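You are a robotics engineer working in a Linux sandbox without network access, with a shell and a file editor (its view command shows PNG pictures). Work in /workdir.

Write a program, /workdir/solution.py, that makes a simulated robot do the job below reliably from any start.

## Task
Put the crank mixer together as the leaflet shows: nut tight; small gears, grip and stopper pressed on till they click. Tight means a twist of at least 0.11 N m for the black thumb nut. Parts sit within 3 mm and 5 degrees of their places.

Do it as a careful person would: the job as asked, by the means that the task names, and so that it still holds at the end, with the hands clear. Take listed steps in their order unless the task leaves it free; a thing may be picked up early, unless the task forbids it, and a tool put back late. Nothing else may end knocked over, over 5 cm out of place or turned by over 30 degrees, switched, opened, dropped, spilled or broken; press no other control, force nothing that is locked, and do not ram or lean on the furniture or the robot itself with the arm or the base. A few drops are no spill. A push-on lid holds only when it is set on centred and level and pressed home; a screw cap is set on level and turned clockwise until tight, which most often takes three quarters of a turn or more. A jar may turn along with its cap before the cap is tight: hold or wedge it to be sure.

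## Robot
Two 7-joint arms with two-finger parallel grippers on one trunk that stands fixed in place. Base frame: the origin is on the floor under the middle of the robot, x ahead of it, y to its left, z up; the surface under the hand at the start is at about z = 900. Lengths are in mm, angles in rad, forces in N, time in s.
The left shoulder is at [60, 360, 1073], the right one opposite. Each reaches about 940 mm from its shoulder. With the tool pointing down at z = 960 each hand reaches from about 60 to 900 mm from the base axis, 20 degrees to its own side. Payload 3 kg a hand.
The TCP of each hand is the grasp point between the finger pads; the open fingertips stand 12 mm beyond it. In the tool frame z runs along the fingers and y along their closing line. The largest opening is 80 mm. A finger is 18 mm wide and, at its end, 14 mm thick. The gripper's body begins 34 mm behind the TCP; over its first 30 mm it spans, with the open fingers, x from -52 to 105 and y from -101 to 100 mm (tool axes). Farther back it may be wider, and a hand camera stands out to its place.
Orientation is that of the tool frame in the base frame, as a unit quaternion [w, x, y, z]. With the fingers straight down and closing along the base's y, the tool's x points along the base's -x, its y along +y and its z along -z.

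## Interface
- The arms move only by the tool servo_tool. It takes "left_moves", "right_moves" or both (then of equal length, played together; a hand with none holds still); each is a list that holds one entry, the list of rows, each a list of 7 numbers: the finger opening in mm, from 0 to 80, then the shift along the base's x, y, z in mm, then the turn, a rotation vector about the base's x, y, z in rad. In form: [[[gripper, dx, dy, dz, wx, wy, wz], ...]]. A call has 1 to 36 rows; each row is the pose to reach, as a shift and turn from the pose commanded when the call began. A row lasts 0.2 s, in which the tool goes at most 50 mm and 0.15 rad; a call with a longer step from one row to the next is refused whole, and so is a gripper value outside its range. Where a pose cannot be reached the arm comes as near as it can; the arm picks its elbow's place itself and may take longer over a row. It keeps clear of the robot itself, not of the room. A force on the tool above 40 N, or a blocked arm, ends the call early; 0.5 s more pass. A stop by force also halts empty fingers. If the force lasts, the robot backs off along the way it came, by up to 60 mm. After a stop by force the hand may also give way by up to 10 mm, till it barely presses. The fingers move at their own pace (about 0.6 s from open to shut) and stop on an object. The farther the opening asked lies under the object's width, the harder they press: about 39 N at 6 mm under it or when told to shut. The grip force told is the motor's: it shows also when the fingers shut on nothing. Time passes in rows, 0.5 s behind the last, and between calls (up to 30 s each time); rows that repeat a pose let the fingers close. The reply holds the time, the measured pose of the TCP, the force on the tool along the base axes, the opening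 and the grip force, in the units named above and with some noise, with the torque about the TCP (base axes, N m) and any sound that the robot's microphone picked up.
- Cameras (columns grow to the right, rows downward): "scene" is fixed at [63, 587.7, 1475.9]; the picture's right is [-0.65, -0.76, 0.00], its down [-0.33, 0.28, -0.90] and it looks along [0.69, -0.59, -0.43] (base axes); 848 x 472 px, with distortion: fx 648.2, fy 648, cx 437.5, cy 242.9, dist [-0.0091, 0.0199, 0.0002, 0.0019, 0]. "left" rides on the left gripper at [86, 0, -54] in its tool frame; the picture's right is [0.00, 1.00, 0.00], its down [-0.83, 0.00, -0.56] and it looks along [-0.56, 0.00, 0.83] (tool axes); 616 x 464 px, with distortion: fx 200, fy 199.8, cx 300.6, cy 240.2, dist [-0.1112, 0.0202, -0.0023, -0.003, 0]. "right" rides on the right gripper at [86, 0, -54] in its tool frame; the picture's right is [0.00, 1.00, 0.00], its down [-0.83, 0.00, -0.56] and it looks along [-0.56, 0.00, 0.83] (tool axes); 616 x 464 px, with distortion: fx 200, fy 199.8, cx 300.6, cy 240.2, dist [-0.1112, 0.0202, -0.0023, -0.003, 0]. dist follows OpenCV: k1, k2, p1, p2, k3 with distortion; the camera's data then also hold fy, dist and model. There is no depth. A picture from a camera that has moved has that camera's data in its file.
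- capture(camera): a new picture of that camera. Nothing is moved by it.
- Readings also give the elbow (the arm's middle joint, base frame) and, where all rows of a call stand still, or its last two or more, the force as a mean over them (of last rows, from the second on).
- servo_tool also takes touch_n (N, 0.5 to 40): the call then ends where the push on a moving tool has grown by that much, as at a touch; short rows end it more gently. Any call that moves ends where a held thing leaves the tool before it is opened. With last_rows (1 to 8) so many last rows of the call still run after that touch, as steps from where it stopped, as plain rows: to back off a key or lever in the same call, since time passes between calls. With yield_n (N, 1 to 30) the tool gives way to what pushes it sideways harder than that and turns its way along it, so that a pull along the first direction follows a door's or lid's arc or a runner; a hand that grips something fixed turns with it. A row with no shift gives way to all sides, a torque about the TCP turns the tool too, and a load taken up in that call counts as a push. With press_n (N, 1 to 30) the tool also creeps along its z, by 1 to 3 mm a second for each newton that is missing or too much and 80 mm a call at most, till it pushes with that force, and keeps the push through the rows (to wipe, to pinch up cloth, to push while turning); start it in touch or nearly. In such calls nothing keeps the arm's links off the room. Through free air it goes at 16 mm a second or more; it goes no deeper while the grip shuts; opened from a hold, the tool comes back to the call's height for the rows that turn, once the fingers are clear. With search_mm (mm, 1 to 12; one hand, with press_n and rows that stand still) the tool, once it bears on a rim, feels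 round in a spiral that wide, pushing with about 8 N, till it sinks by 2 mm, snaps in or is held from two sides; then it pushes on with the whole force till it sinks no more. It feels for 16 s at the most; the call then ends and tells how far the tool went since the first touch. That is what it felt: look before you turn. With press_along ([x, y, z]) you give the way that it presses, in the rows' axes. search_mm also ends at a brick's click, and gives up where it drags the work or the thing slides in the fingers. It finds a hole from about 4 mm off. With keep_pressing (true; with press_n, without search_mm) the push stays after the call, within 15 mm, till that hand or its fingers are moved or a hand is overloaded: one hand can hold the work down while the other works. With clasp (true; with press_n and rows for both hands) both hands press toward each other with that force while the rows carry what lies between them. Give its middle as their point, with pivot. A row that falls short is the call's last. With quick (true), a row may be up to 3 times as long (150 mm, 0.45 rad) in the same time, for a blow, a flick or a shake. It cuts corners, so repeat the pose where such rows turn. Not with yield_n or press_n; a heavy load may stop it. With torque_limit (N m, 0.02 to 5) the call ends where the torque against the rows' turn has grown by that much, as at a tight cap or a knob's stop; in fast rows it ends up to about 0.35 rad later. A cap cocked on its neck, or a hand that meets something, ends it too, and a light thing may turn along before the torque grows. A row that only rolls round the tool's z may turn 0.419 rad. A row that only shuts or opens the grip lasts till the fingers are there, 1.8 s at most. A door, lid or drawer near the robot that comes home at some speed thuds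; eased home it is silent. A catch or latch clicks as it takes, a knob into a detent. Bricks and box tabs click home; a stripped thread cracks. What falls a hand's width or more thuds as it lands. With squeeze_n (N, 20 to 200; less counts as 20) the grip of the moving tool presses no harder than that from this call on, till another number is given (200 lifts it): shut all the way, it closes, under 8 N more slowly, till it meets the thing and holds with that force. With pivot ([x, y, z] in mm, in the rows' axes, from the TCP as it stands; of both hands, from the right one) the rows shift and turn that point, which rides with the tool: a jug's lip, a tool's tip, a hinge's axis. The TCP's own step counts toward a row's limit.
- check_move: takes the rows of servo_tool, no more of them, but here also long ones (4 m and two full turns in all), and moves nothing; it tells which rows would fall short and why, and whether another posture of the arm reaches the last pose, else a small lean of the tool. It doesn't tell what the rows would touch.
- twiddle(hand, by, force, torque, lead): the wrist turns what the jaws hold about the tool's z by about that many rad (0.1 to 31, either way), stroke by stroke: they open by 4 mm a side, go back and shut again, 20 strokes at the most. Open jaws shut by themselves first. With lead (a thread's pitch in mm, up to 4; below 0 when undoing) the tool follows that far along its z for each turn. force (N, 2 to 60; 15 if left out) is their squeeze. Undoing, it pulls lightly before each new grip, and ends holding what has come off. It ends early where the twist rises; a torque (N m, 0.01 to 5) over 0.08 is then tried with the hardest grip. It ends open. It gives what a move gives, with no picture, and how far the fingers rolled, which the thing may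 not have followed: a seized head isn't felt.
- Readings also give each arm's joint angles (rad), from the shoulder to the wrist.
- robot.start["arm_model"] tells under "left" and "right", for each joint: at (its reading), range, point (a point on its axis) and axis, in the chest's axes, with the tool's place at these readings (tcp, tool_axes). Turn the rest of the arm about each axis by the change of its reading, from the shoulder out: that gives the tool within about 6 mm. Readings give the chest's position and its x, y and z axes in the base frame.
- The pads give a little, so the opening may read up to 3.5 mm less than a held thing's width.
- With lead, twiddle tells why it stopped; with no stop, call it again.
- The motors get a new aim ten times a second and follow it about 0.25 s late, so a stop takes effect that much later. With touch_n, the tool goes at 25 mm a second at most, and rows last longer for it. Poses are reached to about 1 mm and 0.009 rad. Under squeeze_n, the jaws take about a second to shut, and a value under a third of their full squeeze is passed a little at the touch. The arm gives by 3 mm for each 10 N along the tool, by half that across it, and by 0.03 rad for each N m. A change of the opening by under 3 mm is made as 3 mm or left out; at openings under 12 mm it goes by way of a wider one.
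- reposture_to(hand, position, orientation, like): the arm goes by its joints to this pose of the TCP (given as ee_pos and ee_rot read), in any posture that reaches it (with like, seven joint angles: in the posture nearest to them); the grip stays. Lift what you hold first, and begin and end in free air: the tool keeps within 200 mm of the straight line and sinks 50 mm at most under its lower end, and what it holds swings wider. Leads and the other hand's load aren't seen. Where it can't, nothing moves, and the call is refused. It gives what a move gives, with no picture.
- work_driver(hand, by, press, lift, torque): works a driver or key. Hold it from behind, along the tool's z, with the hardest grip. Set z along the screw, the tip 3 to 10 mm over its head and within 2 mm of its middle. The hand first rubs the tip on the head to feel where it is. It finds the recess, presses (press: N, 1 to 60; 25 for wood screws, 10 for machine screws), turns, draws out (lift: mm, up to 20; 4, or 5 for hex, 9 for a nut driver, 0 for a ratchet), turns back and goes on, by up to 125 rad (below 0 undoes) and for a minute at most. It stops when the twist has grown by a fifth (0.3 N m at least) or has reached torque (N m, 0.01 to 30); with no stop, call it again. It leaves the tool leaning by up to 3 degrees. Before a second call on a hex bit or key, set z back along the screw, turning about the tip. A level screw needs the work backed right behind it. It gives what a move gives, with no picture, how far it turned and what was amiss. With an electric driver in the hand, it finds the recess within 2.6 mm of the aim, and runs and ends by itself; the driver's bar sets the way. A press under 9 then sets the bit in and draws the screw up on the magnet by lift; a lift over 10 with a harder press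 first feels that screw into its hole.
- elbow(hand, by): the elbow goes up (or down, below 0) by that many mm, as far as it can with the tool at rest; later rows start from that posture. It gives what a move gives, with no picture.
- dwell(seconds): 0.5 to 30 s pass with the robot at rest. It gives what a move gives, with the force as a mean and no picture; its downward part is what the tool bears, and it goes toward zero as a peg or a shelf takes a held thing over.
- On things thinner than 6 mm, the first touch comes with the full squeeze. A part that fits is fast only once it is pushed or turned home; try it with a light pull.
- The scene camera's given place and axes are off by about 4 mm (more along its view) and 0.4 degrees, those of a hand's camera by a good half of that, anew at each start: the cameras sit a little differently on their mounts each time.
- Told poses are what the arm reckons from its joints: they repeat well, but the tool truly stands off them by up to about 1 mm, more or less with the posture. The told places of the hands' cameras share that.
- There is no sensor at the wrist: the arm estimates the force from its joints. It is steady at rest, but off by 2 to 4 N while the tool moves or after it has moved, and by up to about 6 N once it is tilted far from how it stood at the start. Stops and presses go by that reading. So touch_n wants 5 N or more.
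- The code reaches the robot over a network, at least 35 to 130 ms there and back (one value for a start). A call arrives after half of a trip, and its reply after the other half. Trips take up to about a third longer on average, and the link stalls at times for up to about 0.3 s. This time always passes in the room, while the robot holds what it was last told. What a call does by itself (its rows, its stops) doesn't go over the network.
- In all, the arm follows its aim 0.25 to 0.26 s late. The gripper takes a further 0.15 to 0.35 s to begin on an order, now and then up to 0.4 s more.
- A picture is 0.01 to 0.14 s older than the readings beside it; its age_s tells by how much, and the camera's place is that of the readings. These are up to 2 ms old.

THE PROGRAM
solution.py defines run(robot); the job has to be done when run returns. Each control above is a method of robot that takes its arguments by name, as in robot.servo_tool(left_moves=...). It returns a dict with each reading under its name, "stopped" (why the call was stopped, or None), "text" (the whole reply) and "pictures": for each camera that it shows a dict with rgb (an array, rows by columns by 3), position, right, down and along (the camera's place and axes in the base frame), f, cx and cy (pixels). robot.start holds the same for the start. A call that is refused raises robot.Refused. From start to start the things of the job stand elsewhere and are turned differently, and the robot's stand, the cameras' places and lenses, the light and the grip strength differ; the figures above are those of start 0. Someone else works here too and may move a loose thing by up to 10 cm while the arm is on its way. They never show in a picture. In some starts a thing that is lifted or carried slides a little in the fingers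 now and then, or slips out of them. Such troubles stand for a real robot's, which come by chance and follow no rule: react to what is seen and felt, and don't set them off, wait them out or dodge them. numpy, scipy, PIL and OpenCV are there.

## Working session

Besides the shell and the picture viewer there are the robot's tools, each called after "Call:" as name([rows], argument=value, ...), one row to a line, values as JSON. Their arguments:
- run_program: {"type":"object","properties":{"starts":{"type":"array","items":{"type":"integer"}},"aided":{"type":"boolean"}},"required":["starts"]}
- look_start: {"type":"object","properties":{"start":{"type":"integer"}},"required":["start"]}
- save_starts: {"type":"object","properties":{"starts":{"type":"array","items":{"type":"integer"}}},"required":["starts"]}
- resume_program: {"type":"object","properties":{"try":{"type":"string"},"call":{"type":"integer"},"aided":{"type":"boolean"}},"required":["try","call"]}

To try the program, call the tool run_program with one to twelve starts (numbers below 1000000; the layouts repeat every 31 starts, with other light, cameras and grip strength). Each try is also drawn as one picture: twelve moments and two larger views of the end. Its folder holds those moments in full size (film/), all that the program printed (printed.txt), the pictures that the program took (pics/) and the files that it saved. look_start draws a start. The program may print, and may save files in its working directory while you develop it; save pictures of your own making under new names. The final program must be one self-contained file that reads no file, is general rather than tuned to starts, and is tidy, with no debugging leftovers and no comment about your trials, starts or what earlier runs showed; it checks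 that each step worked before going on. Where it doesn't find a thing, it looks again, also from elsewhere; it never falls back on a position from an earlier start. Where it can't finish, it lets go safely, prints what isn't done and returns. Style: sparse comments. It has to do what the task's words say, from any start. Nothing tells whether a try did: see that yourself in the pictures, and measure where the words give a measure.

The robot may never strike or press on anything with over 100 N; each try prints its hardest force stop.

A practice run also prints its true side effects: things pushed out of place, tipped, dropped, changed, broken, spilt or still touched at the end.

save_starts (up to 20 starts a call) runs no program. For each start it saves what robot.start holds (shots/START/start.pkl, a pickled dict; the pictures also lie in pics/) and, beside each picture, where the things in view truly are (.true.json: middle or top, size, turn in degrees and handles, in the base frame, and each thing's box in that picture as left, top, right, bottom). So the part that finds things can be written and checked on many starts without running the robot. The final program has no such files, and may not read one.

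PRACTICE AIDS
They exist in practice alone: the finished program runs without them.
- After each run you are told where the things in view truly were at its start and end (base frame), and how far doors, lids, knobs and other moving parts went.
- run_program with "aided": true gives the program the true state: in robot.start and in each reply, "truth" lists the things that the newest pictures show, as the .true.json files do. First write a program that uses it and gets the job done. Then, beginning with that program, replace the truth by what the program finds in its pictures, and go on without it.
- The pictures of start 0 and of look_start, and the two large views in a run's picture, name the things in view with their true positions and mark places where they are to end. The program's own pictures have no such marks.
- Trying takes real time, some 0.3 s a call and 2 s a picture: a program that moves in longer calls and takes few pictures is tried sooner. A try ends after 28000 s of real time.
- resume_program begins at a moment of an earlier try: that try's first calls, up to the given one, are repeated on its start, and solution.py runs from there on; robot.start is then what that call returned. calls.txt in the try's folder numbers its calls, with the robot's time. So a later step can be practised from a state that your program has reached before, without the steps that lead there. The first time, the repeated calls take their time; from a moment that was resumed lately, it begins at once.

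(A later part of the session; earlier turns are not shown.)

```bash
cd /workdir && sed -n 1,400p src/d_job.py
```

```text
# ---------------------------------------------------------------- the job

TILTS = (0.0, 0.15, 0.3, -0.15, -0.3, -0.5, -0.7)
HEADINGS = np.arange(24) * np.pi / 12
THREAD, LEAD, TIGHT = 7.5, 1.25, 0.11
SPAN = 738  # how far from its shoulder a hand works over the mixer
LID_PLAY = np.radians(6)  # how far the beaters let the lid turn on the jar


class Part:
    """seat: its foot in the finished mixer. entry, release: heights of its foot just before it meets its pin or hole,
    and where it is let go. grip: the TCP's height over its foot. width: what the jaws then read."""

    def __init__(self, shape, seat, entry, release, grip, width, across=False, clicks=False):
        self.shape, self.seat, self.entry, self.release = shape, Pose(seat), entry, release
        self.grip, self.width, self.across, self.clicks = grip, width, across, clicks
        self.opening = min(79.0, width + 20)
        self.pose = self.held = self.reference = None
        self.fitted = self.done = False


def leaflet():
    return [Part(BEATER, (0, -PIN_Y, 9), 43, 9, 78.5, 10.8), Part(BEATER, (0, PIN_Y, 9), 43, 9, 78.5, 10.8),
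            Part(LID, (0, 0, 85), 114, 85, 40, 7.2),
            Part(PINION, (0, -PIN_Y, 97.5), 114, 104.2, 18, 15, clicks=True),
            Part(PINION, (0, PIN_Y, 97.5), 114, 104.2, 18, 15, clicks=True),
            Part(WHEEL, (0, 0, 97), 145, 97, 30.5, 13),
            Part(COVER, (0, 0, 97), 145, 97, 15, 57.4, across=True),
            Part(CRANK, (0, 0, 114), 145, 114.5, 14, 23, across=True),
            Part(NUT, (0, 0, 127.5), 145, 127.5 + THREAD, 16, 21),
            Part(GRIP, (0, -THROW, 122), 145, 123.7, 29, 20.7, clicks=True),
            Part(STOPPER, (FILLER_X, 0, 90), 104, 91, 23, 19.7, clicks=True)]


class Job:
    def __init__(self, robot):
        self.robot = robot
        self.arms = [Arm(robot, 'left'), Arm(robot, 'right')]
        self.parts = leaflet()
        self.lid, self.cover, self.crank, self.nut, self.grip = (
            next(part for part in self.parts if part.shape is shape) for shape in (LID, COVER, CRANK, NUT, GRIP))
        self.board = self.active = self.load = None
        self.base = None  # the jar's foot, turned as the lid once that is on
        self.lid_turn = self.crank_turn = 0.0  # of the lid on the jar, and of the crank on the lid
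        self.unscrewed = 0.0
        self.pegs = []

    # ------------------------------------------------------------ what stands where

    def seat(self, part):
        swung = self.crank_turn if part in (self.crank, self.grip) else 0.0
        return self.base @ upright(0, 0, 0, swung) @ part.seat

    def things(self, *without):
        found = [(JAR, self.base)] if self.base and JAR not in without else []
        for part in self.parts:
            pose = self.seat(part) if part.fitted else self.active.tool @ part.held if part.held else part.pose
            if pose and part not in without:
                found.append((part.shape, pose))
        return found

    def mixer(self):
        """The shape by which the mixer is best seen, its pose, and the things that may hide it."""
        fitted = [part for part in self.parts if part.fitted]
        if not self.lid.fitted:
            return JARS[len(fitted)], self.base, self.things(JAR, *fitted)
        fixed = [part for part in fitted if part.done and part.shape in (PINION, WHEEL, COVER, STOPPER)]
        shape = LID.joined([(part.shape, part.seat.p - self.lid.seat.p) for part in fixed])
        return shape, self.seat(self.lid), self.things(self.lid, *fixed)

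    def obstacles(self, *without):
        things = self.things(self.load, *without) + [(PEG, peg) for peg in self.pegs]
        things += [(GLASS, self.base)] if self.base and JAR not in without else []
        return np.vstack([np.zeros((0, 3))] + [pose(shape.cloud) for shape, pose in things])

    def apart(self, shape, pose, others):
        return all(norm((pose(shape.middle) - place(other.middle))[:2]) > 0.7 * (shape.girth + other.girth)
                   for other, place in others)

    # ------------------------------------------------------------ looking

    def prepare(self):
        for arm in self.arms:
            arm.calibrate([])
        self.board = Board([arm.first_view for arm in self.arms])
        self.level_arms()
        views = []
        for arm in self.arms[::-1]:
            mine = self.overview(arm, 0)
            arm.calibrate(mine)
            views += mine
        self.survey(views)

    def level_arms(self):
        """Both hands touch the board till they agree on its height; from then on they reckon it alike."""
        felt = [np.inf, np.inf]
        for _ in range(6):
            higher = int(np.argmax(felt))
            felt[higher] = self.feel_board(self.arms[higher])
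            if max(felt) < min(felt) + 3:
                self.board.top = felt[0]
                self.arms[1].bias, self.arms[1].trust = felt[0] - felt[1], 0
                return
        raise Trouble('the board is not felt where it is seen')

    def feel_board(self, arm):
        """The height of a bare spot near a front corner."""
        board = self.board
        spots = board.spots(10, 30)
        corner = np.array([board.low[0], board.middle[1] + arm.side * (board.high[1] - board.middle[1])])
        room = np.array([norm(board.clutter - spot[:2]).min(initial=50) for spot in spots])
        spot = spots[np.argmin(norm(spots[:, :2] - corner) - 10 * room)]
        board.clutter = np.vstack([board.clutter, spot[:2]])
        stance = np.r_[spot + TIP * UP, 0, 0]
        self.use(arm)
        arm.opening = 0
        arm.go(raised(stance, 130), raised(stance, 62))
        felt = arm.tool.p[2] - TIP if arm.go(raised(stance, -15), touch_n=6) else np.inf
        trace(f'felt {felt:.1f}', arm)  # DEV
        arm.go(raised(stance, 130))
        return felt

    def overview(self, arm, round_):
        vantages = ([(-45, 280, 0), (-45, 90, 0)], [(0, 250, -0.9), (-20, 40, 0.9)], [(-110, 330, 0.5), (-110, 140, -0.4)])
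        self.use(arm)
        arm.opening = 80
        views = []
        for dx, dy, heading in vantages[round_]:
            x, y = self.board.middle + (dx, arm.side * dy)
            self.travel(arm, np.array([x, y, self.board.top + 205, arm.side * heading, 0]))
            views.append(arm.look())
        return views

    def survey(self, views=()):
        """Finds the mixer and the loose parts, looking from further places while something is missing."""
        views = list(views)
        for round_ in range(3):
            if round_ or not views:
                views += [view for arm in self.arms for view in self.overview(arm, round_)]
            missing = self.take_stock(views)
            if not missing:
                return
        raise Trouble('not found: ' + ', '.join(missing))

    def take_stock(self, views):
        def best_of(shape, z, others, count):
            rated = []
            for pose in (pose for view in views for pose in find_painted(shape, view, self.board, z, others)[:3]):
                seen = sorted(views, key=lambda view: norm(view.eye - pose.p))[:3]
                scores = sorted(likeness(view, shape, pose, others) for view in seen)
                rated.append((np.mean(scores[1:]), seen[:2], pose))
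            chosen = []
            for score, seen, pose in sorted(rated, key=lambda rating: -rating[0]):
                if score > 0.45 and len(chosen) < count and self.apart(shape, pose, others + [(shape, p) for p in chosen]):
                    chosen.append(settle(shape, pose, seen, others, swing=shape.period / 2 if shape.disc else 0.1))
            return chosen

        loose = [part for part in self.parts if not part.fitted]
        for part in loose:
            part.pose = None
        found = best_of(self.mixer()[0], self.board.top + self.lid.fitted * self.lid.seat.p[2], [], 1)
        if not found:
            return ['mixer jar']
        self.rebase(found[0])
        for shape in (LID, COVER, CRANK, WHEEL, GRIP, PINION, NUT, STOPPER, BEATER):
            wanted = [part for part in loose if part.shape is shape]
            if wanted and shape is BEATER:
                found = [pose for pose in find_beaters(views, self.board, self.things())
                         if quality(BEATER, pose, views, self.things()) > 0.09][:len(wanted)]
                self.pegs += [pose for pose in found if all(norm(pose.p - peg.p) > 10 for peg in self.pegs)]
            elif wanted:
                found = best_of(shape, self.board.top, self.things(), len(wanted))
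            for part, pose in zip(wanted, sorted(found, key=lambda pose: norm(pose.p - self.base.p))):
                part.pose = pose
        return [part.shape.name for part in loose if not part.pose]

    def rebase(self, pose):
        """Takes the jar's or the fitted lid's pose as the mixer's."""
        before = self.base or Pose()
        turned = wrap(pose.yaw - before.yaw, self.mixer()[0].period)
        self.base = upright(*pose.p[:2], self.board.top, before.yaw + turned)
        if self.lid.fitted and norm(self.base.p - before.p) < 15:
            self.lid_turn = np.clip(self.lid_turn + turned, -LID_PLAY, LID_PLAY)

    def track_mixer(self, view):
        """Updates the mixer's pose from a close picture; gives how far it was off."""
        before, (shape, pose, others) = self.base, self.mixer()
        near = scan(shape, [pose], lattice(around(24, 1.2), around(24, 1.2), [0]), [view], others)
        pose = settle(shape, near, [view], others, swing=0.7 if self.lid.fitted else 0.15)
        note('track', shape, pose, view, others)  # DEV
        if quality(shape, pose, [view], others) < 0.22:
            others = self.things(JAR, *[part for part in self.parts if part.fitted])
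            found = find_painted(shape, view, self.board, pose.p[2], others)
            pose = max([pose, *found], key=lambda pose: quality(shape, pose, [view], others))
            note('track again', shape, pose, view, others)  # DEV
            if quality(shape, pose, [view], others) < 0.17 or norm((pose.p - before.p)[:2]) > 130:
                raise Lost('the mixer is not where it was')
        self.rebase(pose)
        return norm(self.base.p - before.p)

    def check_jar(self, view, reach):
        """For pictures that show only a part of the jar: makes sure that this is still in its place."""
        others = self.things(JAR)
        if len(edges_in(view, JAR, self.base, others)[0]) > 60:
            pose = scan(JAR, [self.base], lattice(around(reach, 0.7), around(reach, 0.7), [0]), [view], others)
            note('check', JAR, pose, view, others)  # DEV
            if quality(JAR, pose, [view], others) < 0.14:
                raise Lost('the mixer is not where it was')

    def track_crank(self, view):
        shape = CRANK_WITH_GRIP if self.grip.fitted else CRANK
        others = self.things(self.crank, self.grip if self.grip.fitted else None)
        pose = settle(shape, self.seat(self.crank), [view], others, reach=0.8, swing=0.7)
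        note('crank', shape, pose, view, others)  # DEV
        if quality(shape, pose, [view], others) < 0.12:
            raise Trouble('the crank is not seen on the mixer')
        pin = self.base.inv()(pose((0, -THROW, 0)))
        self.crank_turn = np.arctan2(pin[0], -pin[1])

    def track_part(self, part, view):
        """Updates a loose part's pose from a close picture; gives how far it was off."""
        shape, before, others = part.shape, part.pose, self.things(part)
        if shape is BEATER:
            found = [settle(shape, before, [view], others, reach=4, swing=QUARTER / 2)]
            found = [pose for pose in found if quality(shape, pose, [view], others) > 0.12]
        else:
            found = [settle(shape, before, [view], others, reach=4)]
            if evidence(view, shape, found[0], others) < 1:
                found += find_painted(shape, view, self.board, before.p[2], others)
            found = [pose for pose in found if evidence(view, shape, pose, others) > 0.7 and self.apart(shape, pose, others)]
        if not found:
            raise Lost('it is not where it was')
        part.pose = max(found, key=lambda pose: quality(shape, pose, [view], others))
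        note('part', shape, part.pose, view, others)  # DEV
        return norm(part.pose.p - before.p)

    def seen_in_hand(self, part, view, held, loose):
        """The held part's pose in the tool's frame, and how well it fits. loose: it may have slid a good way."""
        shape, tool = part.shape, view.tool
        pads = tool.moved(tool.R @ (0, 0, 4))
        pose = tool @ held
        if loose:
            spins = around(0.12, 0.04) if shape.period else [0]
            poses = [pads @ Pose(R=turn((0, pitch, spin))) @ pads.inv() @ pose
                     for pitch in around(0.36, 1.5 / shape.span) for spin in spins]
            pose = scan(shape, poses, lattice(around(3, 1), [0], np.arange(-6, 9)) @ tool.R.T, [view])
        spin = 0.02 if shape.period else 1e-4
        pose = refine(shape, pose, [view], (1, 0.3, 1, 1e-4, 0.05, spin) if loose else (1, 0.3, 0.02, 1e-4, 1e-4, spin),
                      frame=pads)
        return tool.inv() @ pose, quality(shape, pose, [view])

    def keep_hold(self, part, view):
        """Keeps how the part looks in the fingers. If it didn't stand level, the picture alone tells how it is held."""
        looked, fit = self.seen_in_hand(part, view, part.held, False)
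        if fit < 0.22 or fit < 0.4 and part.shape.span > 30:
            askew, askew_fit = self.seen_in_hand(part, view, part.held, True)
            if askew_fit > fit + 0.12:
                part.held, looked, fit = askew, askew, askew_fit
        part.reference = (part.held, looked, fit)

    def track_hold(self, part, view):
        """Follows the part if it slides in the fingers, by comparing with how it looked when it was gripped."""
        held, looked, fit = part.reference
        steady, steady_fit = self.seen_in_hand(part, view, looked, False)
        steady_fit -= 0.08 * max(0, norm(steady.p - looked.p) - 1)
        slid, slid_fit = self.seen_in_hand(part, view, looked, True) if steady_fit < 0.72 * fit else (steady, 0)
        has_slid = slid_fit > steady_fit + 0.08
        part.held = (slid if has_slid else steady) @ looked.inv() @ held
        note_hold(part, view, fit, steady_fit, slid_fit, steady, slid, has_slid)  # DEV
        return has_slid

    # ------------------------------------------------------------ planning

    def rated(self, arm, stances, opening, cloud, least, rise, heading, reluctance=0.1):
        """Those of the stances that the arm can take and leave upward, with their costs, cheapest first."""
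        found = []
        for stance in stances:
            stance = arm.unwound(stance)
            if stance is None or max(arm.stretch(stance), arm.stretch(raised(stance, rise))) > arm.REACH:
                continue
            body = tool_at(stance)(BODY.corners)
            room = min(clearance(stance, opening, cloud), body[:, 2].min() - self.board.top - 2)
            overhang = body[:, 0].max() - self.board.high[0]
            if room >= least and overhang < 75:
                found.append((15 / min(room + 3, 15) + 4 * abs(stance[4]) + reluctance * abs(stance[3] - heading) +
                              max(0, overhang - 30) / 10 + max(0, arm.stretch(stance) - 690) / 20, stance))
        return sorted(found, key=lambda option: option[0])

    def best_stance(self, stances, opening, cloud, least, way=np.zeros(3)):
        """The arm and the stance in which to take hold of something and move it that way."""
        options = [(cost + 2 * (arm is not self.active), arm, stance) for arm in self.arms
                   for cost, stance in self.rated(arm, stances, opening, cloud, least, 12, arm.stance[3])]
        for _, arm, stance in sorted(options, key=lambda option: option[0]):
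            if self.rated(arm, [stance + np.r_[way, 0, 0]], opening, cloud, least, 12, 0):
                return arm, stance
        raise Trouble('no hand can get at it')

    def grasps(self, arm, part, pose, tilts, cloud):
        headings = pose.yaw + np.array([QUARTER, -QUARTER]) if part.across else HEADINGS
        stances = [fingertips(pose((0, 0, part.grip - TIP)), heading, tilt) for heading in headings for tilt in tilts]
        return self.rated(arm, stances, part.opening, cloud, 2.5, 35 if part.shape is BEATER else 10, arm.stance[3])

    def placings(self, arm, part, held, goal, cloud, rise, heading, least=0.8):
        """Ways to hold the part upright at the goal, turned as the goal where that shows."""
        if part.shape.period:
            facing = (tool_at(carrying(held, goal.p, 0)) @ held).yaw
            headings = goal.yaw - facing + np.arange(0, 2 * np.pi - 0.1, part.shape.period)
        else:
            headings = heading + HEADINGS
        stances = [carrying(held, goal.p, h) for h in headings]
        return self.rated(arm, stances, part.width + 10, cloud, least, rise, heading, 3 if part.shape is BEATER else 1.5)

    def fittings(self, arm, part, held, cloud, heading, least=0.8):
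        goal = self.seat(part).moved((part.release - part.seat.p[2]) * UP)
        return self.placings(arm, part, held, goal, cloud, self.clear_height(part) - part.release, heading, least)

    def clear_height(self, part):
        """The height over the board at which the part's foot passes over the mixer as it now is."""
        tops = [other.seat.p[2] + other.shape.height for other in self.parts if other.fitted]
        return max(part.entry, max(tops + [GLASS.height]) + 7)

    def plan(self, part, pose):
        """The arm and the grasp with which a part standing at this pose can be fitted, or None."""
        before, part.pose = part.pose, pose
        cloud, best = self.obstacles(), (np.inf, None)
        part.pose = before
        for arm in self.arms:
            for cost, stance in self.grasps(arm, part, pose, TILTS[:1] if part.shape in (NUT, PINION) else TILTS, cloud):
                cost += 0.5 * (arm is not self.active)
                if cost > best[0] - 1:
                    break
                for more, _ in self.fittings(arm, part, tool_at(stance).inv() @ pose, cloud, stance[3])[:1]:
                    best = min(best, (cost + more, (arm, stance)), key=lambda option: option[0])
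        return best[1]

    def open_spots(self, part):
        """Places with room for the part and from where it can be fitted, the nearest first."""
        spots = self.board.spots(20, part.shape.radius + 15)
        for shape, pose in self.things(part) + [(PEG, peg) for peg in self.pegs]:
            spots = spots[norm((spots - pose.p)[:, :2]) > shape.radius + part.shape.radius + (50 if shape is JAR else 15)]
        seat = self.seat(part).p
        handy = np.array([any(norm((np.array([spot, seat]) - arm.shoulder)[:, :2]).max() < SPAN + 8 for arm in self.arms)
                          for spot in spots])
        for spot in spots[np.argsort(norm(spots - part.pose.p) + 300 * ~handy)][:30]:
            pose = upright(*spot, part.pose.yaw)
            if self.plan(part, pose):
                yield pose

    def free_stance(self, arm, part, held):
        """A stance for putting the part down on an open spot, or None."""
        cloud = self.obstacles(part)
        for pose in self.open_spots(part):
            for _, stance in self.placings(arm, part, held, pose, cloud, 12, arm.stance[3]):
                return stance
        return None

    # ------------------------------------------------------------ moving

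    def use(self, arm):
        if self.active not in (None, arm):
            self.park(self.active)
        self.active = arm

    def park(self, arm):
        self.travel(arm, np.array([480, 330 * arm.side, COUNTER + 300, -0.3 * arm.side, 0]))

    def travel(self, arm, goal, descend=True):
        """Up, across over everything in between, and down to the goal."""
        start, cloud = arm.stance, self.obstacles()
        hang = tip_depth(max(abs(start[4]), abs(goal[4])))
        if self.load:
            hang = max(hang, start[2] - (arm.tool @ self.load.held)(self.load.shape.corners)[:, 2].min())
        level = cloud[off_path(cloud, start, goal) < 135, 2].max(initial=self.board.top + 40) + 9 + hang
        up, over = (raised(stance, max(0, level - stance[2])) for stance in (start, goal))
        arm.go(up, over, goal) if descend else arm.go(up, over)

    def close_on(self, arm, stance, width):
        """Lowers the open fingers round something and shuts them."""
        if arm.go(stance, touch_n=10) and arm.tool.p[2] > stance[2] + 2:
            raise Lost('the fingers met something on their way down')
        arm.shut_on(width)

    def let_go(self, arm, opening, rise=30):
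        arm.ease()
        arm.jaws(opening)
        if self.load:
            self.load.held, self.load = None, None
        arm.go(raised(arm.stance, rise))

    def pick(self, arm, part, stance):
        self.use(arm)
        arm.opening = part.opening
        planned, lift = part.pose, max(part.shape.height + 30 - part.grip, 25)
        self.travel(arm, raised(stance, lift), descend=False)
        view = arm.look()
        self.check_jar(view, 3)
        if self.track_part(part, view) > 8:
            raise Trouble('it has been moved')
```

```bash
cd /workdir && sed -n 400,800p src/d_job.py
```

```text
            raise Trouble('it has been moved')
        stance[:2] += (part.pose.p - planned.p)[:2]
        arm.go(raised(stance, lift))
        if self.track_part(part, arm.look()) > 8:
            raise Trouble('it has been moved')
        stance[:2] = part.pose.p[:2]
        stance[3] += wrap(part.pose.yaw - planned.yaw, np.pi) * part.across
        arm.go(raised(stance, lift - 12))
        self.close_on(arm, stance, part.width)

        # The fingers centre the part, and square it if it has flat sides.
        held = arm.tool.inv() @ part.pose
        level = tool_at(np.r_[0, 0, 0, stance[3:]])
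        yaw = stance[3] + QUARTER + np.pi * round((part.pose.yaw - stance[3] - QUARTER) / np.pi)
        part.held = Pose(held.p * (1, 0, 1), level.R.T @ (turn(UP * yaw) if part.shape is COVER else part.pose.R))
        self.load, arm.holding, arm.clicked = part, True, False
        self.keep_hold(part, arm.look())

    def put_down(self, arm, part, stance):
        self.travel(arm, raised(stance, 30))
        self.track_hold(part, arm.look())
        foot = (tool_at(stance) @ part.reference[0]).p if part.shape is not BEATER else part.pose.p
        stance = carrying(part.held, np.r_[foot[:2], self.board.top], stance[3])
        arm.go(raised(stance, 27))
        if not self.lower(arm, stance) and part.shape is BEATER:
            raise Trouble('it does not go back on its peg')
        pose = arm.tool @ part.held
        part.pose = upright(*pose.p[:2], self.board.top, pose.yaw)
        self.let_go(arm, part.width + 12, part.shape.height + 20 - part.grip + TIP)

    def lower(self, arm, stance, onto=True):
        """Lowers the load till it rests, feeling for the hole if it is held up; says whether it arrived."""
        stance = stance.copy()
        for force in (7, 11, 12):
            if force == 12:
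                arm.press(8, search_mm=3)
                stance[:2] = arm.tool.p[:2]
            arm.go(raised(stance, -8 * onto), touch_n=force)
            trace('lower', arm, arm.tool.p[2] - stance[2])  # DEV
            if arm.tool.p[2] - stance[2] < 2.2:
                return True
        return False

    def bring_over(self, arm, part):
        """Carries the part to just above its seat, and gives the stance in which it is let go."""
        def aim():
            options = self.fittings(arm, part, part.held, self.obstacles(), arm.stance[3], -1)
            if not options:
                raise Trouble('there is no way to its seat with this hold')
            return options[0][1]

        clear = self.clear_height(part)
        for _ in range(3):
            self.travel(arm, raised(aim(), clear - part.release), descend=False)
            if self.check_aim(arm, part) < 8:
                break
        else:
            raise Lost('the mixer does not stay in place')
        if arm.stance[2] - aim()[2] > part.entry - part.release + 12:
            arm.go(raised(aim(), clear - part.release), raised(aim(), part.entry - part.release))
            self.check_aim(arm, part)
        stance = aim()
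        arm.go(raised(stance, part.entry - part.release))
        return stance

    def check_aim(self, arm, part):
        view = arm.look()
        if self.track_hold(part, view) and part.shape is NUT:
            raise Trouble('it has slid in the fingers')
        if part is self.lid:
            self.check_jar(view, 1.4)
            return 0
        moved = self.track_mixer(view)
        if part is self.grip:
            self.track_crank(view)
        return moved

    def fit(self, part):
        if not self.lid.fitted:
            self.place_jar()
        for remedy in (self.shift, self.place_jar, None):
            plan = self.plan(part, part.pose)
            if plan or not remedy:
                break
            remedy(part)
        if not plan:
            raise Trouble('no hand can bring it to its seat')
        arm, stance = plan
        trace(f'plan {part.shape.name} {stance.round(2)}', arm)  # DEV
        self.pick(arm, part, stance)
        for _ in range(2):
            stance = self.bring_over(arm, part)
            note_aim(part, self.seat(part), arm)  # DEV
            if self.lower(arm, stance, onto=part.shape is not PINION):
                break
            arm.go(raised(arm.stance, 12))
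        else:
            raise Lost('it does not go onto its seat')
        part.fitted = True
        if part is self.nut:
            self.base = upright(*(arm.tool @ part.held).p[:2], self.board.top, self.base.yaw)
            self.unscrewed = 2 * np.pi * THREAD / LEAD + 0.15
            self.screw(arm)
        else:
            self.let_go(arm, min(79, part.width + 10), part.shape.height + 22 - part.grip + TIP)

    def shift(self, part):
        """Moves a part that stands awkwardly to a spot from where it can be fitted."""
        if part.across:
            return self.drag_part(part)
        cloud = self.obstacles()
        for arm in sorted(self.arms, key=lambda arm: norm(arm.shoulder - part.pose.p)):
            for _, stance in self.grasps(arm, part, part.pose, TILTS, cloud)[:2]:
                goal = self.free_stance(arm, part, tool_at(stance).inv() @ part.pose)
                if goal is not None:
                    self.pick(arm, part, stance)
                    return self.put_down(arm, part, goal)

    def drag_part(self, part):
        """Slides a flat part along under the fingertips."""
        start, cloud = part.pose, self.obstacles(part)
        room = min(part.shape.radius + 2, norm((cloud - start.p)[:, :2]).min() - 1)
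        goal = next((pose for pose in self.open_spots(part) if off_path(cloud, start.p, pose.p).min() > room), None)
        if not goal:
            return
        tops = [(x, y, 17) for x, y in ((0, 30), (0, -30), (-17, 0))] if part is self.cover else [(0, -22, 8)]
        stances = [fingertips(start(top), heading, tilt) for top in tops for heading in HEADINGS for tilt in (*TILTS, 0.45)]
        arm, stance = self.best_stance(stances, 0, cloud, 3, goal.p - start.p)
        self.use(arm)
        arm.opening = 0
        self.travel(arm, raised(stance, 60))
        if self.track_part(part, arm.look()) > 8:
            raise Trouble('it has been moved')
        stance[:3] += part.pose.p - start.p
        arm.go(raised(stance, 22))
        arm.go(raised(stance, -4), touch_n=6)
        arm.press(6, way=goal.p - part.pose.p)
        trace('dragged', arm, arm.tool.p[2] - stance[2])  # DEV
        arm.go(raised(arm.stance, 60))
        part.pose = goal
        self.track_part(part, arm.look())

    def place_jar(self, blocked=None):
        """Slides the mixer to where both hands work over it and have room beside it, if it doesn't stand so."""
        for _ in range(3):
            here = self.base.p
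            spots = np.vstack([here, self.board.spots(4, JAR.radius + 10)])
            cost = norm(spots - here)
            for arm in self.arms:
                cost += 40 * np.maximum(0, norm((spots - arm.shoulder)[:, :2]) - SPAN)
                cost += 3 * np.maximum(0, norm((spots - arm.shoulder)[:, :2]) + 14 * (arm.side > 0) - SPAN)
            for part in self.parts:
                if not part.fitted and part.shape is not BEATER:
                    cost += (15 if part is blocked else 4) * np.maximum(0, 128 - norm(spots - part.pose.p))
            cloud = self.obstacles(JAR, *[part for part in self.parts if part.fitted])
            free = (i for i in np.argsort(cost) if not i or off_path(cloud, here, spots[i]).min() > JAR.radius + 2)
            best = next(free)
            if cost[0] - cost[best] < 100:
                return
            self.drag_jar(spots[best], cloud)

    def drag_jar(self, goal, cloud):
        """By its rim or, once the lid is on, by the top of the lid's post."""
        if self.lid.fitted:
            top = self.nut if self.nut.fitted else self.lid
            width, stances = top.width, [fingertips(self.base((0, 0, 130)), h, tilt) for h in HEADINGS for tilt in TILTS[:3]]
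            cloud = np.vstack([cloud, self.seat(self.grip)(GRIP.cloud)]) if self.grip.fitted else cloud
        else:
            width, stances = 3.2, [fingertips(self.base.p + turn(UP * a) @ (58.5, 0, 70), a + side)
                                   for a in HEADINGS for side in (QUARTER, -QUARTER)]
        arm, stance = self.best_stance(stances, 34, cloud, 4, goal - self.base.p)
        self.use(arm)
        arm.opening = 34
        self.travel(arm, raised(stance, 45), descend=False)
        before = self.base.p
        if self.track_mixer(arm.look()) > 8:
            return
        stance[:3] += self.base.p - before
        arm.go(raised(stance, 28))
        self.close_on(arm, stance, width)
        arm.go(stance + np.r_[goal - self.base.p, 0, 0], touch_n=15)
        self.base = self.base.moved((arm.tool.p - stance[:3]) * (1, 1, 0))
        self.let_go(arm, 34, 45)
        self.track_mixer(arm.look())

    def surround_nut(self, arm):
        """Opens the fingers, winds the wrist back and sets them round the nut."""
        arm.ease()
        arm.jaws(34)
        heading = arm.bearing(self.base.p) + arm.roll_range[1]
        height = self.nut.seat.p[2] + self.nut.grip + 1.5 + self.unscrewed * LEAD / (2 * np.pi)
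        if norm(arm.tool.p - self.base((0, 0, height))) > 10:
            self.travel(arm, np.r_[self.base((0, 0, height + 20)), heading, 0])
        arm.roll(heading - arm.stance[3])
        arm.go(np.r_[self.base((0, 0, height)), heading, 0])

    def screw(self, arm):
        """One stroke of the wrist down the nut's thread."""
        stroke = min(self.unscrewed, arm.stance[3] - arm.bearing(self.base.p) - arm.roll_range[0])
        arm.roll(-stroke, press_n=4)
        self.unscrewed -= stroke
        trace(f'stroke {self.unscrewed:.1f}', arm, arm.tool.p[2] - self.board.top)  # DEV

    def tighten(self):
        """Screws the nut down, then turns on till the wrist feels the twist. Bearing down keeps the jar from turning."""
        arm = self.active
        for _ in range(24):
            self.surround_nut(arm)
            if self.unscrewed > 0:
                arm.shut_on(self.nut.width)
                self.screw(arm)
                continue
            start = arm.stance
            idle = arm.mean_twist()
            arm.go(start)
            arm.shut_on(self.nut.width)
            twist = arm.mean_twist(press_n=7) - idle
            trace(f'twist {twist:.3f} idle {idle:.3f}', arm, arm.tool.p[2] - self.board.top)  # DEV
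            if twist >= TIGHT:
                return self.let_go(arm, 34)
            self.unscrewed = 1.5 * (twist < TIGHT / 2)
        raise Trouble('it does not come tight')

    def press_home(self, part):
        """Presses on the part's top with the shut fingers till it clicks."""
        arm = self.active
        top = self.seat(part)((0, 0, part.shape.height + TIP))
        stances = [np.r_[top, heading, 0] for heading in arm.stance[3] + HEADINGS]
        cloud = self.obstacles()
        options = self.rated(arm, stances, 0, cloud[norm((cloud - top)[:, :2]) > 12], 0.5, 10, arm.stance[3])
        if not options:
            raise Trouble('there is no room to press it')
        stance = options[0][1]
        arm.jaws(0)
        self.travel(arm, raised(stance, 12)) if abs(stance[3] - arm.stance[3]) > 0.1 else arm.go(raised(stance, 12))
        arm.go(raised(stance, -4), touch_n=6)
        trace('top', arm, arm.tool.p[2] - stance[2])  # DEV
        if -2 < arm.tool.p[2] - stance[2] < 8:
            for force in (20, 30):
                if not arm.clicked:
                    arm.press(force)
                    trace(f'press {force}', arm, arm.tool.p[2] - stance[2])  # DEV
            if not arm.clicked:
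                arm.go(raised(arm.stance, -8), touch_n=6)
        arm.go(raised(stance, 25))
        if not arm.clicked:
            raise Trouble('it did not click')

    def seen_fitted(self, part, view):
        self.track_mixer(view)
        if part is self.crank:
            self.track_crank(view)
        shape, others = part.shape, self.things(part)
        pose = settle(shape, self.seat(part), [view], others, reach=2, swing=QUARTER / 2 if shape is BEATER else 0.1)
        fit = quality(shape, pose, [view], others)
        note(f'fitted {fit + (shape is not BEATER and likeness(view, shape, pose)):.2f}', shape, pose, view, others)  # DEV
        return fit > 0.14 if shape is BEATER else fit + likeness(view, shape, pose) > 0.45

    def finish(self, part):
        if part is self.nut:
            self.tighten()
        if not (self.seen_fitted(part, self.active.look()) or self.seen_fitted(part, self.look_from(QUARTER / 2))):
            part.fitted = False
            raise Lost('it is not on its seat')
        if part.clicks:
            self.press_home(part)
        part.done = True

    def assemble(self, part):
        if not part.fitted:
            self.fit(part)
        self.finish(part)

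    def look_from(self, heading):
        """A picture of the mixer from aslant above, which also shows the near edge of the jar's foot."""
        arm = self.active
        arm.opening = 79
        self.travel(arm, np.r_[self.base.p + turn(UP * heading) @ (-40, 0, 190), heading, 0])
        return arm.look()

    def inspect(self):
        """Measures how the lid and the crank are turned, and gives the way from the lid's axis to the jar's."""
        offset = np.zeros(3)
        for heading in sorted((-QUARTER / 2, QUARTER / 2), key=lambda heading: abs(heading - self.active.stance[3])):
            view = self.look_from(heading)
            self.track_mixer(view)
            if heading > 0:
                self.track_crank(view)
            way, others = turn(UP * heading)[:, 0], self.things(JAR)
            jar = settle(FOOT, self.base, [view], others, reach=3.5)
            note('foot', JAR, jar, view, others)  # DEV
            if quality(FOOT, jar, [view], others) > 0.3:
                offset += way * ((jar.p - self.base.p) @ way)
        return offset

    def nudge(self, part, stances, by, shift=0.0):
        """Grips a fitted part in one of the stances, turns it about the mixer's axis and shifts it."""
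        arm, stance = self.best_stance(stances, part.opening, self.obstacles(), 1.5)
        self.use(arm)
        arm.opening = part.opening
        self.travel(arm, raised(stance, 22))
        self.close_on(arm, stance, part.width)
        arm.go(*[np.r_[self.base.p + turn(UP * by * k) @ (stance[:3] - self.base.p) + shift * k, stance[3] + by * k, stance[4]]
                 for k in (1 / 3, 2 / 3, 1)], touch_n=15)
        self.let_go(arm, part.width + 12, 35)

    def square_up(self):
        """The lid has play on the jar, and turning the nut drags it and the crank round: both are set straight."""
        for tolerance in (1, 1, 1.2, 1.4, 1.6, 2):
            offset = self.inspect()
            swing = self.grip.fitted * (self.crank_turn + self.lid_turn / 2)
            trace(f'square lid {np.degrees(self.lid_turn):.1f} crank {np.degrees(self.crank_turn):.1f} offset {offset}', self.active)  # DEV
            if max(abs(self.lid_turn) / 0.033, norm(offset) / 1.6) > tolerance:
                stances = [np.r_[self.base((0, y, 116)), self.base.yaw + side, 0]
                           for y in (0, 12, 25) for side in (QUARTER, -QUARTER)]
                self.nudge(self.cover, stances, -self.lid_turn, offset)
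            elif abs(swing) / 0.03 > tolerance:
                stances = [np.r_[self.seat(self.grip)((0, 0, self.grip.grip)), heading, 0] for heading in HEADINGS]
                self.nudge(self.grip, stances, -swing)
            else:
                return
        if self.grip.fitted:
            raise Trouble('the lid and the crank do not stay straight')

    def recover(self, trouble):
        """Frees the hand after a step that failed, and looks afresh where something is not as it was."""
        arm, part = self.active, self.load
        if part and arm.holding and not part.fitted:
            stance = None if part.shape is BEATER else self.free_stance(arm, part, part.held)
            self.put_down(arm, part, carrying(part.held, part.pose.p, arm.stance[3]) if stance is None else stance)
        elif part:
            self.let_go(arm, part.opening)
            trouble = Lost()
        if isinstance(trouble, Lost):
            self.survey()

    def persist(self, name, tries, step, *arguments):
        for _ in range(tries):
            try:
                return step(*arguments)
            except Trouble as trouble:
                print(f'{name}: {trouble}')
                self.recover(trouble)
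        raise Trouble(f'gave up on the {name}')

    def carry_out(self):
        self.prepare()
        for part in self.parts:
            self.persist(part.shape.name, 8, self.assemble, part)
            if part in (self.nut, self.parts[-1]):
                self.persist('alignment', 3, self.square_up)

    def withdraw(self):
        try:
            if self.load:
                self.let_go(self.active, self.load.opening)
            if self.active:
                self.park(self.active)
        except (Trouble, self.robot.Refused) as trouble:
            print(f'The hand is not clear: {trouble}')


def run(robot):
    job = Job(robot)
    try:
        job.carry_out()
        print('The mixer is assembled.')
    except (Trouble, robot.Refused) as trouble:
        print(f'Stopped: {trouble}. Not fitted:', ', '.join(part.shape.name for part in job.parts if not part.done) or 'none')
    job.withdraw()
```

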